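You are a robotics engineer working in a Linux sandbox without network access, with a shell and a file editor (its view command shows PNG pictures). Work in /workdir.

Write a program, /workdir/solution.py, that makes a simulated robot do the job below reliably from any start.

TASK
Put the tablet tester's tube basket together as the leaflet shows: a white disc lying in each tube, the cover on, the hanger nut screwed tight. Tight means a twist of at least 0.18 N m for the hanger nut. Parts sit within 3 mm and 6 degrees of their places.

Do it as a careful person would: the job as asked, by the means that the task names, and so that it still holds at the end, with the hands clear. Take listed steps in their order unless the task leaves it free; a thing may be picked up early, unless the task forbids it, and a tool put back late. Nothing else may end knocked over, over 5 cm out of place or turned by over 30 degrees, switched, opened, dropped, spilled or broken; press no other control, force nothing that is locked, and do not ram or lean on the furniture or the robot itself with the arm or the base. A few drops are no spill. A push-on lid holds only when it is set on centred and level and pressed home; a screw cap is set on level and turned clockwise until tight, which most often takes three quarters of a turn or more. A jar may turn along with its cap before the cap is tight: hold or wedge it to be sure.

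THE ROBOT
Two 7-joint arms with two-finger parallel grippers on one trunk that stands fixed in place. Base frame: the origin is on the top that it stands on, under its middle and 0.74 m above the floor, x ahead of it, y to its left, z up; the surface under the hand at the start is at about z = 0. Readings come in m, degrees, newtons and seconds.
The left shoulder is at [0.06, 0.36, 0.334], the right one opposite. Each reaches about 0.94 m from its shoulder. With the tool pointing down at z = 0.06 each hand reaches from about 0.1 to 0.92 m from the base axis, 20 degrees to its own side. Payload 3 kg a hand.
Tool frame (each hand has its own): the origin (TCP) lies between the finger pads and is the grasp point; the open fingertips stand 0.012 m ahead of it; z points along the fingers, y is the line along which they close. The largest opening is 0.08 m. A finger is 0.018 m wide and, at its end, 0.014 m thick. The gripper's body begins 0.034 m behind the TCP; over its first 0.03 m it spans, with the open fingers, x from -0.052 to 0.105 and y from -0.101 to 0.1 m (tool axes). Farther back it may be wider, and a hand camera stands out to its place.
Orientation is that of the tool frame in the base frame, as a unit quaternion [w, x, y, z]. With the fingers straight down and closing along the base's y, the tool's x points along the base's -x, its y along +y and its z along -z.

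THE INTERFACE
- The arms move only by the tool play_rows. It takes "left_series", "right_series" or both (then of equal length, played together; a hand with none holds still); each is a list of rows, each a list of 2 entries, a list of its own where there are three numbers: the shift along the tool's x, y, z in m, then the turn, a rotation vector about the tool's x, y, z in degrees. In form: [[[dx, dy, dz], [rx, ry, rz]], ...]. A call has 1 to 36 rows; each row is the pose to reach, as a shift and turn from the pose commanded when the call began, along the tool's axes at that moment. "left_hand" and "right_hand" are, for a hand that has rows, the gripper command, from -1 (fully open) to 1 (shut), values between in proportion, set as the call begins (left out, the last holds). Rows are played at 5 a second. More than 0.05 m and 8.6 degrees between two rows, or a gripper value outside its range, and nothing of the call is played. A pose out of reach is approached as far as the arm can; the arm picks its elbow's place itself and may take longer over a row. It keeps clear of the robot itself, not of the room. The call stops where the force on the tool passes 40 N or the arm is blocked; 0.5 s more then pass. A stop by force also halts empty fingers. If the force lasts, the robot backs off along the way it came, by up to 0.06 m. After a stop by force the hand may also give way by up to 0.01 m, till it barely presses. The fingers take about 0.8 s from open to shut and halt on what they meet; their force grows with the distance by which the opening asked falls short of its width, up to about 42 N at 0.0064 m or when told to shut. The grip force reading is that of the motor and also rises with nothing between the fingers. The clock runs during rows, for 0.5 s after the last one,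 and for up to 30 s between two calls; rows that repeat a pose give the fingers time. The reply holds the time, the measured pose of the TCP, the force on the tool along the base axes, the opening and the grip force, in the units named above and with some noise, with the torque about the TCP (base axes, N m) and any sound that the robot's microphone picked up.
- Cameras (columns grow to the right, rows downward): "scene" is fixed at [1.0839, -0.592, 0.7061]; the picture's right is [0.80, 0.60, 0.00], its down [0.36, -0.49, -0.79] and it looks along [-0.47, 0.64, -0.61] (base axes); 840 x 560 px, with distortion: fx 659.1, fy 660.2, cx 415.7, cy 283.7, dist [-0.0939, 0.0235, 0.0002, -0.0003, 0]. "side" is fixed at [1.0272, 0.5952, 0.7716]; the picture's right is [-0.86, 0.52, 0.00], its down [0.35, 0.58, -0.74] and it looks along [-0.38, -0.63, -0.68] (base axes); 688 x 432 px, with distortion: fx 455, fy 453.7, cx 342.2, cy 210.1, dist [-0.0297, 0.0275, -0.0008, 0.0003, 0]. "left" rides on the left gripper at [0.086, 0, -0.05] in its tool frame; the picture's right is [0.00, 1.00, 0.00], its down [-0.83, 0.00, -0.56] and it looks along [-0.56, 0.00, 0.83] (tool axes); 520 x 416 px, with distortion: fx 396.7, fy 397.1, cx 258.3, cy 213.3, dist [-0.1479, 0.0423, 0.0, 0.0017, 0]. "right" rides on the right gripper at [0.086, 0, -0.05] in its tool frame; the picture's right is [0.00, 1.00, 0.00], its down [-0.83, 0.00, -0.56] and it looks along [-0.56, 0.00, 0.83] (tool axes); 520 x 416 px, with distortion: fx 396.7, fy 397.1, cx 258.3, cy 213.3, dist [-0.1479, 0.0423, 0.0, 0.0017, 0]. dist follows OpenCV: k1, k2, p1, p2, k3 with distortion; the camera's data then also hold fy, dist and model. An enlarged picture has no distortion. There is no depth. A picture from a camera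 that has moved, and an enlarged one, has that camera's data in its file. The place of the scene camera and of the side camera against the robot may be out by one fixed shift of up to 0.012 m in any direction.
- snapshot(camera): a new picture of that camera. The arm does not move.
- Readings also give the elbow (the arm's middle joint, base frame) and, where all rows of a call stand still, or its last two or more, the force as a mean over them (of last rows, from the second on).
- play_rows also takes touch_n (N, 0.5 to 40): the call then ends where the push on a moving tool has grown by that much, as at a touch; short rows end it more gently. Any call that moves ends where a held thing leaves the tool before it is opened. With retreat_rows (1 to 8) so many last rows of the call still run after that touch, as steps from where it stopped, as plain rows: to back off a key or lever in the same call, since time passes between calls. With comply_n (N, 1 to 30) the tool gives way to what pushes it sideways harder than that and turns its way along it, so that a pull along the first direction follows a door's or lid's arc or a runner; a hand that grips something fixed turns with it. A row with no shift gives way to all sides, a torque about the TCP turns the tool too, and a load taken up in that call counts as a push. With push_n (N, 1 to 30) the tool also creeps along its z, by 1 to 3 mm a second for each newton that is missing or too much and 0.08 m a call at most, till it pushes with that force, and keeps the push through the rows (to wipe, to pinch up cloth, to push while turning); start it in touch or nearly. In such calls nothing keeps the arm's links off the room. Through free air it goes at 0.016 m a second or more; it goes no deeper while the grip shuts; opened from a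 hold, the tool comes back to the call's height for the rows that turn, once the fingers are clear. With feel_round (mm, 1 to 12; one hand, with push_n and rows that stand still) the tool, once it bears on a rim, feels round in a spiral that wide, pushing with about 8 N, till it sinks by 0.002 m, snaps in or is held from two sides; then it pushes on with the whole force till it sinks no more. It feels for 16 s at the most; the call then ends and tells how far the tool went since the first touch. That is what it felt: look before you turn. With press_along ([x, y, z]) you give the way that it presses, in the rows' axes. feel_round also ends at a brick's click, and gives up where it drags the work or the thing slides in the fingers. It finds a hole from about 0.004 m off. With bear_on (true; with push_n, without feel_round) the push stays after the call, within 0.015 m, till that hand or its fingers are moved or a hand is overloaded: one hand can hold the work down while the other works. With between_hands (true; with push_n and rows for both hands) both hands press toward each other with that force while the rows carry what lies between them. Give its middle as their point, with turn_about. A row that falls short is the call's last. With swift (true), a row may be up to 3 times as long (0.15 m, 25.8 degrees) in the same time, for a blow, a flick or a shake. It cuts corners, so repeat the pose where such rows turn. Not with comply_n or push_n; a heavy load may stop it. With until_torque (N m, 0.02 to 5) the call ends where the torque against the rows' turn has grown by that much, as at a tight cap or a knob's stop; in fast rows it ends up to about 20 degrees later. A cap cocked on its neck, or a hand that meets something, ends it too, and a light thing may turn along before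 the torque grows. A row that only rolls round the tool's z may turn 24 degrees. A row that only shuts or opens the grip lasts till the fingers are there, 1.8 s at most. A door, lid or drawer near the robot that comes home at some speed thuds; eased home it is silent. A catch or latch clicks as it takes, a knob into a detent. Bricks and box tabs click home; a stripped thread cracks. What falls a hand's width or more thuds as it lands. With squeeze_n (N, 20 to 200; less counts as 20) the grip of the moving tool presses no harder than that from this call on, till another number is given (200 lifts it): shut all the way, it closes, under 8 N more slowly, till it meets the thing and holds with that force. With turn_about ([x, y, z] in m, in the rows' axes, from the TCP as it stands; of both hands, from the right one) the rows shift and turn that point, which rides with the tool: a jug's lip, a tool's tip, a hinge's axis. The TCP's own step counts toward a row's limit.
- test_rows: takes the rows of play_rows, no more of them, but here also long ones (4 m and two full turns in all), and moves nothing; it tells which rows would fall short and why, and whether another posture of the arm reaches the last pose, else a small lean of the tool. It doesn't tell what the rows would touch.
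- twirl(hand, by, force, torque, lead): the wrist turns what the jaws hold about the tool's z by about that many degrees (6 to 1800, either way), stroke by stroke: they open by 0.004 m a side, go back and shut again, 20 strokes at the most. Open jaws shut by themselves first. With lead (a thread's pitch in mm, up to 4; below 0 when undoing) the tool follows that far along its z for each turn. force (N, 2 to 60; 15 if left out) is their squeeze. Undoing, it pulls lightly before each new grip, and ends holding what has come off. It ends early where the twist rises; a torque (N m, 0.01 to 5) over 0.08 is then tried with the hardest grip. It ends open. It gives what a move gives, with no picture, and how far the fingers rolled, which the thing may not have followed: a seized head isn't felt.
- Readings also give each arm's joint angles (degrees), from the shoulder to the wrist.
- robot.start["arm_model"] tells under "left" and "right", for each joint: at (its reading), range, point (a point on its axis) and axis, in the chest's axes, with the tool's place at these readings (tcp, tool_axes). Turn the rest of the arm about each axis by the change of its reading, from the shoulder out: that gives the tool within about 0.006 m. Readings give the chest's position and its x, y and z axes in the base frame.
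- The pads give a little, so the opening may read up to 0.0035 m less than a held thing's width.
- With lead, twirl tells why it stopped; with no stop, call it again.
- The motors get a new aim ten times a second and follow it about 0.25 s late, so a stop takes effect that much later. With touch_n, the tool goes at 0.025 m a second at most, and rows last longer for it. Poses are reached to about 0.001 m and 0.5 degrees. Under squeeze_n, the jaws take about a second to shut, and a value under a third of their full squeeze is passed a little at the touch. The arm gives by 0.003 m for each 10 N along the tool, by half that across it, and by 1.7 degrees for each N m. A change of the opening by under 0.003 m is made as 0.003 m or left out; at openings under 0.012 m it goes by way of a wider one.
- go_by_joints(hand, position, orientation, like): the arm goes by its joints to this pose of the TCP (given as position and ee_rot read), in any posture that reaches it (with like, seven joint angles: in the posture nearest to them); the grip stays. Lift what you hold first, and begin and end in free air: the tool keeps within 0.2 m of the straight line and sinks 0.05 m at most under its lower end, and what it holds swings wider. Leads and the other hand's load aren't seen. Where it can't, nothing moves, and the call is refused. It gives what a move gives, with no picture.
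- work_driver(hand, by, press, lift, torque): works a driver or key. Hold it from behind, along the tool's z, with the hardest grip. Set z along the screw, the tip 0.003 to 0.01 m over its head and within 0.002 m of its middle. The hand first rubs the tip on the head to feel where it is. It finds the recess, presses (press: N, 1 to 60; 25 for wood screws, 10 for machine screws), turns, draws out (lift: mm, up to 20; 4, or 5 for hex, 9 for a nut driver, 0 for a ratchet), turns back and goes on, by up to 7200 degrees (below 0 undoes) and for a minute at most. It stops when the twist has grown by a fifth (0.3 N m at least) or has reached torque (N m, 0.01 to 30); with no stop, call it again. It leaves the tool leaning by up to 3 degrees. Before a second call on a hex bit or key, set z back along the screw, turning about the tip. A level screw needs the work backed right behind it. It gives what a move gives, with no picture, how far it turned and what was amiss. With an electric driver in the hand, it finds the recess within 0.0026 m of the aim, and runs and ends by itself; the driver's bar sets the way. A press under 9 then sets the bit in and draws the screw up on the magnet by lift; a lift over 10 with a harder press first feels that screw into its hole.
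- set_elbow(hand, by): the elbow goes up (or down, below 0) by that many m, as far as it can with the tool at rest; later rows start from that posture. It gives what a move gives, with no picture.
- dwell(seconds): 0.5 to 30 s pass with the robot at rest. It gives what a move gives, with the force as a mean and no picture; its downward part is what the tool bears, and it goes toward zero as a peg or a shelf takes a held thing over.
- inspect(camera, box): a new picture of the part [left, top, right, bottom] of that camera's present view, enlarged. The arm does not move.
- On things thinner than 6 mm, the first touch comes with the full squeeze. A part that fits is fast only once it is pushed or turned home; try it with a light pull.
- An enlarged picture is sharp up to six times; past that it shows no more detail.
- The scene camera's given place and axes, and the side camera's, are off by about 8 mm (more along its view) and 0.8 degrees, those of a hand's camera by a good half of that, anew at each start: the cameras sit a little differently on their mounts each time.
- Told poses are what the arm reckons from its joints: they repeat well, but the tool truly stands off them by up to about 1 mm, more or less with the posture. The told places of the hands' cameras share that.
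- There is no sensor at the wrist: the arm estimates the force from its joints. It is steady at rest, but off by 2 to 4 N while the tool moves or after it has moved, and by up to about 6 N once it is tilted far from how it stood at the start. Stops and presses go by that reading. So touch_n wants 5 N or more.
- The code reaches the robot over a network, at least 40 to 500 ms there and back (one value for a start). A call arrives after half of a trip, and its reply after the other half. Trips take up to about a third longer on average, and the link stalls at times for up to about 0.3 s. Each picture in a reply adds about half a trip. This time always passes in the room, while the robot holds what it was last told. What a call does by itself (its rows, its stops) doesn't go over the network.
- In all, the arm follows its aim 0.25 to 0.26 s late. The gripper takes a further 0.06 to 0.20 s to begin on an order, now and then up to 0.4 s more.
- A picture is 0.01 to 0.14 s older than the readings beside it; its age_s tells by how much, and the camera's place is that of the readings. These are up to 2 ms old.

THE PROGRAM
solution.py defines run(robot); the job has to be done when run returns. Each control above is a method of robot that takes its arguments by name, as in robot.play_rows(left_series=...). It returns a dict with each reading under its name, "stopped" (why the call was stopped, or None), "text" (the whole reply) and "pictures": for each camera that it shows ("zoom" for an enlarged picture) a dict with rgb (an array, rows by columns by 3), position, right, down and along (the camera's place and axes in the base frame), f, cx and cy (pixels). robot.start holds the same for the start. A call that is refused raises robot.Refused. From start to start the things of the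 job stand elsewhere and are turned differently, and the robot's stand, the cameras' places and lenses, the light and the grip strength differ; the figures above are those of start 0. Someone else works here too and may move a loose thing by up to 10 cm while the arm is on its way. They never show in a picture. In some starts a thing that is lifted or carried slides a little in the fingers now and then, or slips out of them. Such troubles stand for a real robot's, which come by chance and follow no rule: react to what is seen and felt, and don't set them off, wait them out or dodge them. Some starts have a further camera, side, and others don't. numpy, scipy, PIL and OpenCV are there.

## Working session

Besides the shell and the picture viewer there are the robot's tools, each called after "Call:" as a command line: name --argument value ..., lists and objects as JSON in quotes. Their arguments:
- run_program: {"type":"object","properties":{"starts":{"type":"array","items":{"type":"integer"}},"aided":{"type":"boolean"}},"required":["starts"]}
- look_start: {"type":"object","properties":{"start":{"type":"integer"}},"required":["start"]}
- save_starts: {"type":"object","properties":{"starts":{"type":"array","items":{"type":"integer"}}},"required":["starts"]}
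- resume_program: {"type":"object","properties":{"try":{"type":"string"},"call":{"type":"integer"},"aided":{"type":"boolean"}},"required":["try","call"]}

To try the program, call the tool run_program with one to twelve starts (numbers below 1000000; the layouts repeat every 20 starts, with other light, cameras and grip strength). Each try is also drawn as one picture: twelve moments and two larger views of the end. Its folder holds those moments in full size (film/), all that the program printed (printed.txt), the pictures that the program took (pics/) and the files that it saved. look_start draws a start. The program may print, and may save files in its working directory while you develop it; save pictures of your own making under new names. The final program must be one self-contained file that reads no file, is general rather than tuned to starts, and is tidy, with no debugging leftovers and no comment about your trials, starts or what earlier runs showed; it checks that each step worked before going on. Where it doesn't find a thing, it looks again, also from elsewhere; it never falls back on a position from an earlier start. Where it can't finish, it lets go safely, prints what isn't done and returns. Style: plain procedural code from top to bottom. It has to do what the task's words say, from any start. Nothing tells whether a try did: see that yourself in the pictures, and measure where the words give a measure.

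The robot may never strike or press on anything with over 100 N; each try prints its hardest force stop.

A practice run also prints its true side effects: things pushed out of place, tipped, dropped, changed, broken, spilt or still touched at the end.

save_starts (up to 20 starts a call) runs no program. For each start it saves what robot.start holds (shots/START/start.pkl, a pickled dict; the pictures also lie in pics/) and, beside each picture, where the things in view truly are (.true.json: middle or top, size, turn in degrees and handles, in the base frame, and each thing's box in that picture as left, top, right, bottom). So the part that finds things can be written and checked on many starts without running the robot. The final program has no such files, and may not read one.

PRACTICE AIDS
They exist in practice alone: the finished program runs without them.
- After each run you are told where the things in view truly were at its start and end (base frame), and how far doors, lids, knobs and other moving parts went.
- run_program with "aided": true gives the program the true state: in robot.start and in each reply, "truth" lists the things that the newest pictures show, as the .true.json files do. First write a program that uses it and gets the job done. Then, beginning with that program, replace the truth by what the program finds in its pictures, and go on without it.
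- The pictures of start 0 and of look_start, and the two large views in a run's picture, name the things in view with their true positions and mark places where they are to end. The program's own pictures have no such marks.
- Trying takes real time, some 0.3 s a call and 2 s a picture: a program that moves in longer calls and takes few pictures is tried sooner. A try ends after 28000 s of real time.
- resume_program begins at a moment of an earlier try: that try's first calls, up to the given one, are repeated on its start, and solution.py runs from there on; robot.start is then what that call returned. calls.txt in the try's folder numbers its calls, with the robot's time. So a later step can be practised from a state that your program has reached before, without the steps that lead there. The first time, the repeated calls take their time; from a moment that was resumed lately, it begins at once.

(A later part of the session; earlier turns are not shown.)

View /workdir/v/a.png

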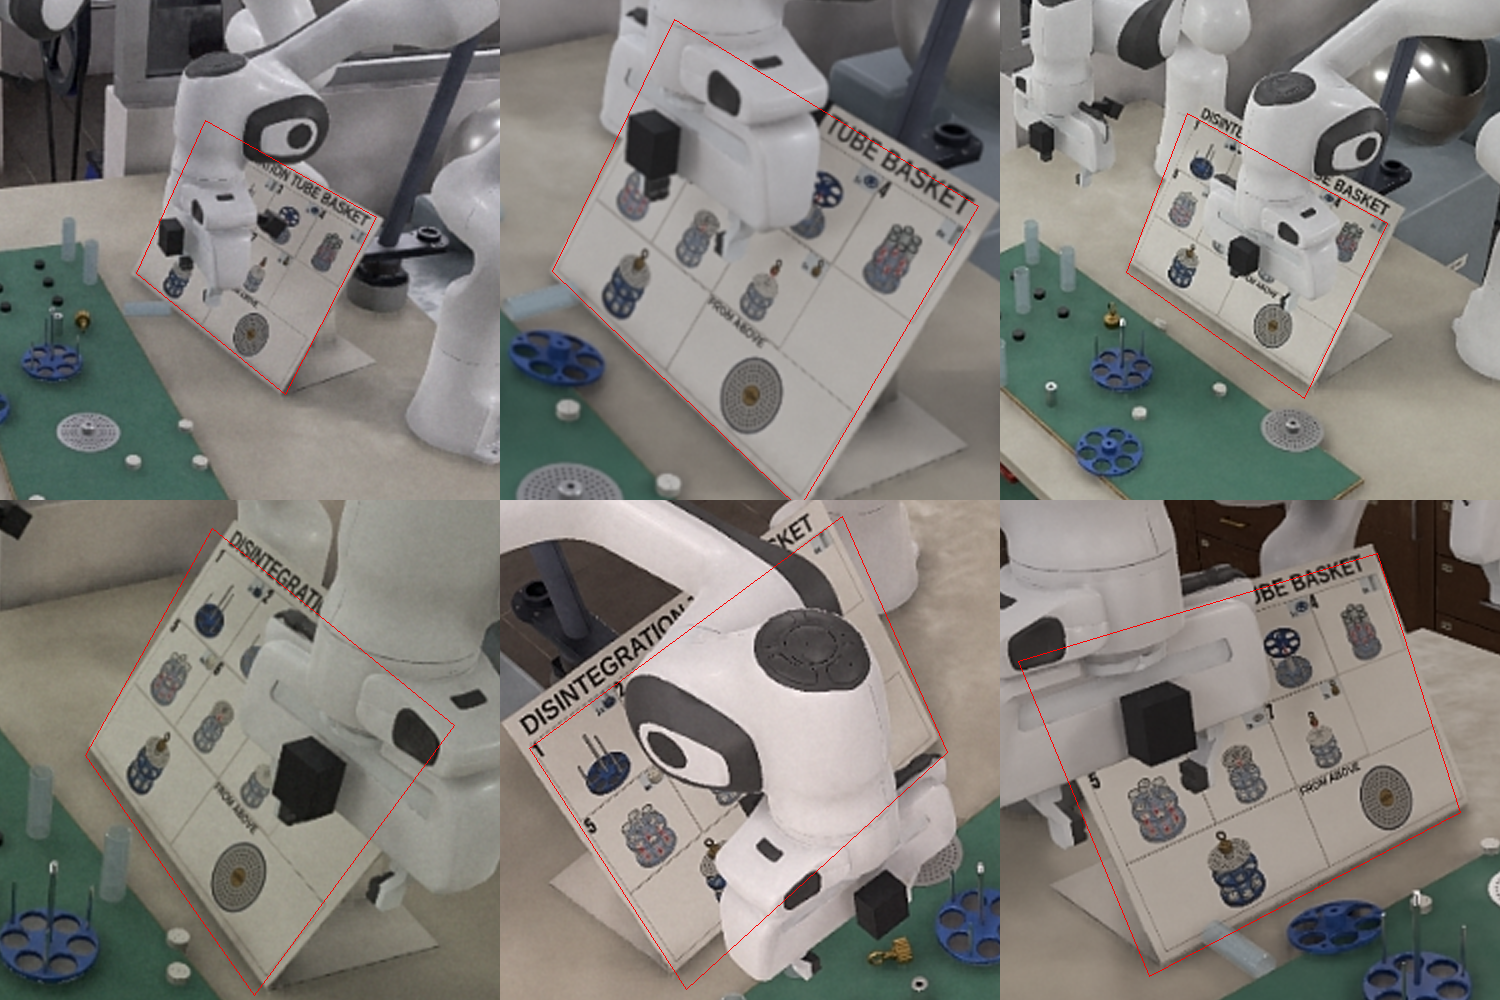

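```bash
cd /workdir && ls && wc -l src/*.py && cat src/00_head.py src/40_arm.py
```

```text
all_truth.txt
bench.py
build.py
cal.pkl
dat.py
dims.py
dry.py
dv.py
furn.pkl
furn.py
furn2.pkl
gr.py
heldset.py
joints.pkl
layouts.pkl
lg.sh
mont.py
nuts.pkl
other.pkl
pics
rs.sh
runs
shots
sm.sh
solution.py
src
src_bak_0130
src_bak_0240
src_bak_0330
src_bak_0520
src_bak_0650
start0
t.py
t1.py
t10.py
t11.py
t12.py
t13.py
t14.py
t15.py
t17.py
t18.py
t19.py
t2.py
t20.py
t21.py
t22.py
t23.py
t24.py
t25.py
t26.py
t27.py
t28.py
t29.py
t3.py
t4.py
t5.py
t6.py
t7.py
t8.py
t9.py
tr.sh
v
vis.py
    99 src/00_head.py
   100 src/10_models.py
   227 src/20_fit.py
    36 src/30_calib.py
   355 src/35_detect.py
   282 src/40_arm.py
   102 src/50_look.py
   457 src/60_handle.py
   373 src/70_build.py
   206 src/90_run.py
    58 src/dev_tail.py
    26 src/exp_dev.py
    25 src/p2.py
    41 src/p3.py
    13 src/p4.py
    43 src/probe_lib.py
    29 src/resume_dev.py
  2472 total
"""Put the disintegration tube basket together: spacer, guide plate, six tubes, six discs, cover, hanger nut.

The hand cameras survey the table and are calibrated on the basket's base. Every part is measured by fitting the
edges of its model to enlarged pictures, once where it lies and once more in the fingers. Parts that lie or lean are
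first stood upright on the mat. Lengths are in metres and angles in degrees unless a name says otherwise.
"""
import cv2
import numpy as np
from scipy import ndimage
from scipy.spatial.transform import Rotation

MM = 0.001
UP = np.array([0.0, 0.0, 1.0])
HANDS = ("left", "right")
SIDE = {"left": 1.0, "right": -1.0}
S = {}  # all that is known during one run


class Trouble(Exception):
    """A step went wrong in a way that a fresh look and another attempt may mend."""


# ---------------------------------------------------------------- geometry

def unit(v):
    v = np.asarray(v, float)
    return v / np.maximum(np.linalg.norm(v, axis=-1, keepdims=True), 1e-12)


def norm(v):
    return float(np.linalg.norm(v))


def heading(degrees):
    a = np.radians(degrees)
    return np.stack([np.cos(a), np.sin(a), 0.0 * a], axis=-1)


def bearing(v):
    return float(np.degrees(np.arctan2(v[1], v[0])))


def wrap(degrees, period=360.0):
    return (degrees + period / 2) % period - period / 2


def angle_between(a, b):
    return float(np.degrees(np.arccos(np.clip(unit(a) @ unit(b), -1.0, 1.0))))


def turn(axis, degrees):
    return Rotation.from_rotvec(unit(axis) * np.radians(degrees)).as_matrix()


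def swing(a, b):
    """The smallest rotation that takes direction a to direction b."""
    axis = np.cross(unit(a), unit(b))
    if norm(axis) < 1e-9:
        axis = np.cross(a, [0.6, 0.8, 0.0])
    return turn(axis, angle_between(a, b))


def frame(position, rotation=None):
    T = np.eye(4)
    T[:3, 3] = position
    if rotation is not None:
        T[:3, :3] = rotation
    return T


def invert(T):
    return frame(-T[:3, :3].T @ T[:3, 3], T[:3, :3].T)


def carry(T, points):
    return np.asarray(points, float) @ T[:3, :3].T + T[:3, 3]


def shifted(T, shift):
    return frame(T[:3, 3] + shift, T[:3, :3])


def spun(T, degrees):
    """T turned about its own z axis."""
    return T @ frame([0, 0, 0], turn(UP, degrees))


def nudged(T, step):
    """T shifted by step[:3] and turned about its own origin by the rotation vector step[3:] (radians)."""
    return frame(T[:3, 3] + step[:3], Rotation.from_rotvec(step[3:]).as_matrix() @ T[:3, :3])


def difference(T, T0):
    """The step that nudges T0 to T."""
    return np.r_[T[:3, 3] - T0[:3, 3], Rotation.from_matrix(T[:3, :3] @ T0[:3, :3].T).as_rotvec()]


def tilt_of(T):
    return angle_between(T[:3, 2], UP)


# ---------------------------------------------------------------- the arms: reach, room and moves

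TIP = 12.0 * MM          # how far the fingertips stand ahead of the TCP
TRAVEL = 0.145           # what travels at this height clears everything on the mat
UNSEEN = 0.29            # until the table has been surveyed, all below this height counts as taken
NEAREST_WALL = -0.56     # and so does all to the right of this y, as far ahead as the partition goes
ARM_GIVE = 0.47 * MM     # how far the commanded pose lies beyond the tool for each newton of push
ARM_GAP = 10 * MM        # that the arm's links keep from other things
FINGERS_DOWN = np.diag([-1.0, 1.0, -1.0])


def posture(yaw, pitch=0.0, roll=0.0):
    """The tool's orientation. A pitch above zero leans it so that the camera is on the upper side."""
    return Rotation.from_euler("ZYX", [yaw, pitch, roll], degrees=True).as_matrix() @ FINGERS_DOWN


def azimuth(hand, place):
    return bearing(place - S["arm"][hand]["point"][0])


def angles_of(hand, tool):
    """Yaw, pitch and roll of a tool pose, with the yaw counted the way that the wrist can turn."""
    yaw, pitch, roll = Rotation.from_matrix(tool[:3, :3] @ FINGERS_DOWN).as_euler("ZYX", degrees=True)
    middle = azimuth(hand, tool[:3, 3]) - 45.0 * SIDE[hand]
    return np.array([middle + wrap(yaw - middle), pitch, roll])


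def arm_chain(hand, joints):
    """The tool's pose, and a point on each joint's axis with that axis, at these joint angles."""
    arm, moved, points, axes = S["arm"][hand], np.eye(4), [], []
    for point, axis, angle in zip(arm["point"], arm["axis"], np.radians(joints - arm["at"])):
        points.append(carry(moved, point))
        axes.append(moved[:3, :3] @ axis)
        step = cv2.Rodrigues(axis * angle)[0]
        moved = moved @ frame(point - step @ point, step)
    return moved @ arm["tool"], np.array(points), np.array(axes)


def solve_arm(hand, tool):
    """The joints' places and axes for a tool pose, with the elbow up; or None where the arm would come near a limit."""
    swivel = -SIDE[hand] * azimuth(hand, tool[:3, 3])
    joints = np.array([swivel, 15.0, 0.0, 105.0, 0.0, 65.0, swivel + SIDE[hand] * angles_of(hand, tool)[0]])
    for _ in range(25):
        reached, points, axes = arm_chain(hand, joints)
        miss = np.r_[tool[:3, 3] - reached[:3, 3], 0.3 * cv2.Rodrigues(tool[:3, :3] @ reached[:3, :3].T)[0].ravel()]
        if norm(miss) < 1.0 * MM:
            low, high = [-120, -60, -90, 34, -100, -15, -195], [120, 85, 90, 165, 100, 160, 105]
            return (points, axes) if np.all((joints > low) & (joints < high)) else None
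        change = np.c_[np.cross(axes, reached[:3, 3] - points), 0.3 * axes].T * [1, 1, 0.3, 1, 1, 1, 1]
        step = np.degrees(change.T @ np.linalg.solve(change @ change.T + 2e-4 * np.eye(6), miss))
        joints = joints + step * [1, 1, 0.3, 1, 1, 1, 1] * min(1.0, 25.0 / np.abs(step).max())
    return None


def block(xs, ys, zs, spacing):
    """Points on the faces of a box, all given in mm."""
    lines = [np.linspace(a, b, int(np.ceil((b - a) / spacing)) + 1) for a, b in (xs, ys, zs)]
    points = np.stack(np.meshgrid(*lines), axis=-1).reshape(-1, 3)
    return points[((points == points.min(axis=0)) | (points == points.max(axis=0))).any(axis=1)] * MM


PAD = block((-9, 9), (0, 14), (-6, 12), 3.6)
FINGER = np.concatenate([block((-10, 10), (0, 14 + 0.65 * min(17, -6 - z)), (z, z), 5) for z in (-12, -18, -24, -30)])
PALM = np.concatenate(
    [block((-19, 19), (-101, 101), (-50, -34), 9), block((-31, 31), (-101, 101), (-105, -58), 13),
     block((-52, -28), (-18, 18), (-86, -49), 9), block((30, 85), (-12, 12), (-90, -72), 12),
     block((-13, 13), (-16, 16), (-13, 13), 9) @ turn([0, 1, 0], -34.0).T + np.array([96.5, 0, -67]) * MM]
    + [50 * MM * heading(20.0 * np.arange(18)) - z * UP for z in np.arange(0.11, 0.27, 0.02)])

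# Balls that take in the forearm, which bulges inwards: how far each is behind the wrist and aside, and its radius.
FOREARM = np.array([(384, 0, 110), (300, 0, 60), (240, 0, 60), (180, 40, 55), (120, 75, 45), (60, 80, 45), (0, 75, 58),
                    (0, 0, 58)]) * MM


def hand_points(opening):
    """Points on the hand in its tool frame, and the gap that each is to keep from other things."""
    finger = np.concatenate([PAD, FINGER]) + [0.0, opening / 2, 0.0]
    gaps = np.r_[np.full(len(PAD), 0.8 * MM), np.full(len(FINGER), 2.0 * MM)]
    return np.concatenate([finger, finger * [1, -1, 1], PALM]), np.r_[gaps, gaps, np.full(len(PALM), 5.0 * MM)]


def part_points(kind):
    """Points on a part's surface, in its own frame."""
    radius, height = MODELS[kind]["radius"], MODELS[kind]["height"]
    rims = {"nut": [(radius, 0.0), (radius, 14 * MM), (9 * MM, 35 * MM), (2 * MM, height)],
            "plate": [(radius, 0.0), (radius, 6 * MM), (11 * MM, height)],
            "cover": [(radius, 0.0), (9 * MM, height)]}.get(kind, [(radius, z) for z in np.linspace(0, height, 5)])
    return np.concatenate([r * heading(15.0 * np.arange(24)) + z * UP for r, z in rims])


def bulk_of(kind):
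    """Cylinders (radius, foot, top) that enclose a part."""
    radius, height = MODELS[kind]["radius"], MODELS[kind]["height"]
    return {"plate": [(radius, 0.0, 6 * MM), (11 * MM, 0.0, height)], "cover": [(radius, 0.0, 2 * MM), (9 * MM, 0.0, height)],
            "nut": [(radius, 0.0, 14 * MM), (9.5 * MM, 0.0, height)]}.get(kind, [(radius, 0.0, height)])


def obstacles(but=None, basket=True):
    """The cylinders (pose, radius, foot, top) to keep clear of: pegs, loose parts and the basket."""
    found = [(frame(peg), 10 * MM, 0.0, MAT_TOP + 11 * MM) for peg in S["pegs"]]
    found += [(part["pose"], *size) for part in S["parts"] if part is not but for size in bulk_of(part["kind"])]
    if basket and "basket" in S:
        top = 86 * MM if has("tube") else 56 * MM if has("plate") else 14 * MM
        middle = (13 * MM, 149 * MM) if S["nut tried"] else (11 * MM if has("plate") else 8 * MM, 109 * MM)
        found += [(S["basket"], 48 * MM, 0.0, top), (S["basket"], middle[0], 0.0, middle[1])]
        found += [(S["basket"] @ frame(rod), 6 * MM, 0.0, 66 * MM) for rod in RODS]
    return found


def outside(*excess):
    """The distance from a solid, given how far points lie beyond each of its bounds."""
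    excess = np.stack(excess)
    return np.linalg.norm(np.maximum(excess, 0.0), axis=0) + np.minimum(excess.max(axis=0), 0.0)


def room_at(points, cylinders, floor=True):
    """How far each point is from the wall, the table, the mat, the leaflet and the cylinders."""
    room = outside(points[:, 0] - WALL_END, points[:, 1] - S["wall"])
    if "leaflet" not in S:
        return np.minimum(room, points[:, 2] - UNSEEN)
    width, height, lean = LEAFLET
    x, y, z = carry(invert(S["leaflet"] @ frame([0, 0, 0], turn([0, 1, 0], -lean))), points).T
    room = np.minimum(room, outside(x - 2 * MM, np.abs(y) - width / 2 - 5 * MM, z - height - 15 * MM))
    if floor:
        room = np.minimum(np.minimum(room, points[:, 2]), outside(beyond_mat(points), points[:, 2] - MAT_TOP))
    low, high = points[:, :2].min(axis=0) - 0.15, points[:, :2].max(axis=0) + 0.15
    for pose, radius, foot, top in cylinders:
        if np.all((pose[:2, 3] > low) & (pose[:2, 3] < high)):
            local = (points - pose[:3, 3]) @ pose[:3, :3]
            height = np.abs(local[:, 2] - (foot + top) / 2) - (top - foot) / 2
            room = np.minimum(room, outside(np.hypot(local[:, 0], local[:, 1]) - radius, height))
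    return room


def hand_room(tool, opening, cylinders):
    """The room that the pads have to spare, and the room that the rest of the hand has."""
    points, gaps = hand_points(opening)
    spare = room_at(carry(tool, points), cylinders) - gaps
    return float(spare[gaps < MM].min()), float(spare[gaps > MM].min())


def arm_fits(hand, tool):
    """Whether the arm reaches a tool pose, with its wrist and forearm clear of everything."""
    solved = solve_arm(hand, tool)
    if solved is None:
        return False
    points, axes = solved
    balls = np.r_[points[4] + SIDE[hand] * FOREARM[:, :2] @ [axes[4], -axes[5]], [carry(tool, -0.207 * UP)]]
    return (room_at(balls, obstacles()) - np.r_[FOREARM[:, 2], 55 * MM]).min() > ARM_GAP


def path_between(hand, start, end, pace=1.0):
    """Poses along the straight way between two tool poses, easing in and out; pace 1 is the arm's usual speed."""
    a, b = angles_of(hand, start), angles_of(hand, end)
    count = int(max(1, np.ceil(max(norm(end[:3, 3] - start[:3, 3]) / 0.032, norm(b - a) / 6.0) / pace)))
    shares = np.linspace(0.0, 1.0, count + 1)[1:]
    shares = 0.45 * shares + 0.55 * shares ** 2 * (3 - 2 * shares)
    return [frame(start[:3, 3] + s * (end[:3, 3] - start[:3, 3]), posture(*(a + s * (b - a)))) for s in shares]


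def note(reading):
    """Keep a reply's readings."""
    S["now"] = reading
    for hand in HANDS:
        w, x, y, z = reading[hand + "_ee_rot"]
        S["tool"][hand] = frame(reading[hand + "_position"] + S["sag"][hand] * UP, Rotation.from_quat([x, y, z, w]).as_matrix())
    return reading


def opening_of(hand):
    return float(S["now"][hand + "_grip_width"])


def stands_at(hand, tool):
    miss = difference(S["tool"][hand], tool)
    return norm(miss[:3]) < 2.5 * MM and norm(miss[3:]) < 0.02


def play(hand, poses, **options):
    """Play tool poses as rows. Gives the reason for a stop, or None.
    Rows count from the commanded pose, which isn't told, and the tool comes to rest a little off it each time. So the
    commanded pose is reckoned along, and drawn part of the way towards each reading. An arm that lags is given time."""
    while poses:
        count = len(poses) if len(poses) <= 36 else 28
        steps = [invert(S["aim"][hand]) @ pose for pose in poses[:count]]
        rows = [[step[:3, 3].tolist(), Rotation.from_matrix(step[:3, :3]).as_rotvec(degrees=True).tolist()]
                for step in steps]
        stopped = note(S["robot"].play_rows(**{hand + "_series": rows}, **options))["stopped"]
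        last = poses[count - 1]
        if not (stopped or "push_n" in options or stands_at(hand, last)):
            log("settling", difference(S["tool"][hand], last) * [1e3, 1e3, 1e3, 57.3, 57.3, 57.3])  # dev
            stopped = note(S["robot"].play_rows(**{hand + "_series": [[[0, 0, 0], [0, 0, 0]]] * 5}))["stopped"]
        arrived = not stopped and stands_at(hand, last)
        S["aim"][hand] = nudged(last, 0.35 * difference(S["tool"][hand], last)) if arrived else S["tool"][hand]
        if stopped:
            log("stopped", hand, stopped[:130], S["now"][hand + "_ft_force"])  # dev
            return stopped
        poses = poses[count:]
    return None


def move(hand, *tools, pace=1.0, **options):
    """Go through these tool poses in straight lines, and come to rest at the last."""
    poses, start = [], S["aim"][hand]
    for tool in tools:
        poses += path_between(hand, start, tool, pace) + [tool]
        start = tool
    stopped = play(hand, poses, **options)
    miss = difference(S["tool"][hand], tools[-1])
    if stopped or norm(miss[:3]) > 6 * MM or norm(miss[3:]) > 0.05:
        log("MISS", miss * [1e3, 1e3, 1e3, 57.3, 57.3, 57.3], S["now"][hand + "_joint angles"])  # dev
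        raise Trouble(f"the {hand} arm {'was stopped' if stopped else 'fell short'} on its way")


def lower(hand, tool, force=7.0):
    """Go slowly to a tool pose below, but no farther than the first touch. Gives how much higher the tool stays."""
    last = [shifted(tool, height * MM * UP) for height in (3.0, 2.0, 1.0, 0.0, 0.0)]
    play(hand, path_between(hand, S["aim"][hand], last[0], 0.3) + last[1:], touch_n=force)
    return S["tool"][hand][2, 3] - tool[2, 3]


def set_fingers(hand, opening, **options):
    command = float(np.clip(1.0 - opening / 0.04, -1.0, 1.0))
    play(hand, [S["aim"][hand]] * 2, **{hand + "_hand": command}, **options)


def moving_points(hand):
    """Points on the hand and on what it holds, in its tool frame. Empty fingers may open or shut on the way."""
    held = S["held"][hand]
    points = [hand_points(opening)[0][::3] for opening in ([opening_of(hand)] if held else [0.02, 0.05, 0.08])]
    return np.concatenate(points + ([carry(held["in hand"], part_points(held["kind"]))] if held else []))


def lifted(hand, tool, height):
    """The tool pose, raised until nothing of the hand or its load is lower than the height."""
    return shifted(tool, max(0.0, height - carry(tool, moving_points(hand))[:, 2].min()) * UP)


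def route(hand, end):
    """Waypoints that lead up and across in free air, to over a tool pose; or None."""
    start, points = S["aim"][hand], moving_points(hand)
    for height, via_x in ((TRAVEL, None), (TRAVEL + 0.02, 0.53), (TRAVEL + 0.06, None), (0.24, 0.53), (0.32, 0.56)):
        up, over = lifted(hand, start, height), lifted(hand, end, height)
        ways = [up, over]
        if via_x:
            yaw, y = (angles_of(hand, up)[0] + angles_of(hand, over)[0]) / 2, (up[1, 3] + over[1, 3]) / 2
            ways.insert(1, lifted(hand, frame([via_x, y, 0.0], posture(yaw)), height))
        across = [pose for a, b in zip(ways, ways[1:]) for pose in path_between(hand, a, b)]
        if (all(room_at(carry(pose, points), obstacles()).min() > 12 * MM for pose in across)
                and all(arm_fits(hand, pose) for pose in across[::-2])):
            return [b for a, b in zip([start] + ways, ways) if norm(difference(a, b)) > 1e-4] or [over]
    return None


def raise_elbow(hand):
    """The elbow wanders sideways as the arm moves about, but all the room is reckoned for an elbow that is up."""
    solved = solve_arm(hand, S["tool"][hand])
    if solved and norm(solved[0][3] - S["now"][hand + "_elbow"]) > 0.04:
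        note(S["robot"].set_elbow(hand=hand, by=0.3))
        log("elbow", hand, norm(solved[0][3] - S["now"][hand + "_elbow"]) * 1e3, S["now"][hand + "_joint angles"])  # dev


def park(hand):
    """Take a hand out to its own side, clear of the work."""
    place = np.array([0.46, max(0.60 * SIDE[hand], S["wall"] + 0.09), 0.32])
    if (place[1] - S["tool"][hand][1, 3]) * SIDE[hand] > 0.04 or S["tool"][hand][2, 3] < 0.28:
        travel(hand, frame(place, posture(0.0)), alone=False)


def travel(hand, end, alone=True, **options):
    """Go to a tool pose by way of free air, with the other hand out of the way."""
    if alone:
        park(HANDS[hand == "left"])
    ways, pace = route(hand, end), 1.0 if S["held"][hand] is None else 0.8
    if ways is None:
        raise Trouble(f"the {hand} arm has no clear way")
    move(hand, *ways, pace=pace, **options)
    raise_elbow(hand)
    if norm(difference(ways[-1], end)) > 1e-4:
        move(hand, end, pace=pace)
```

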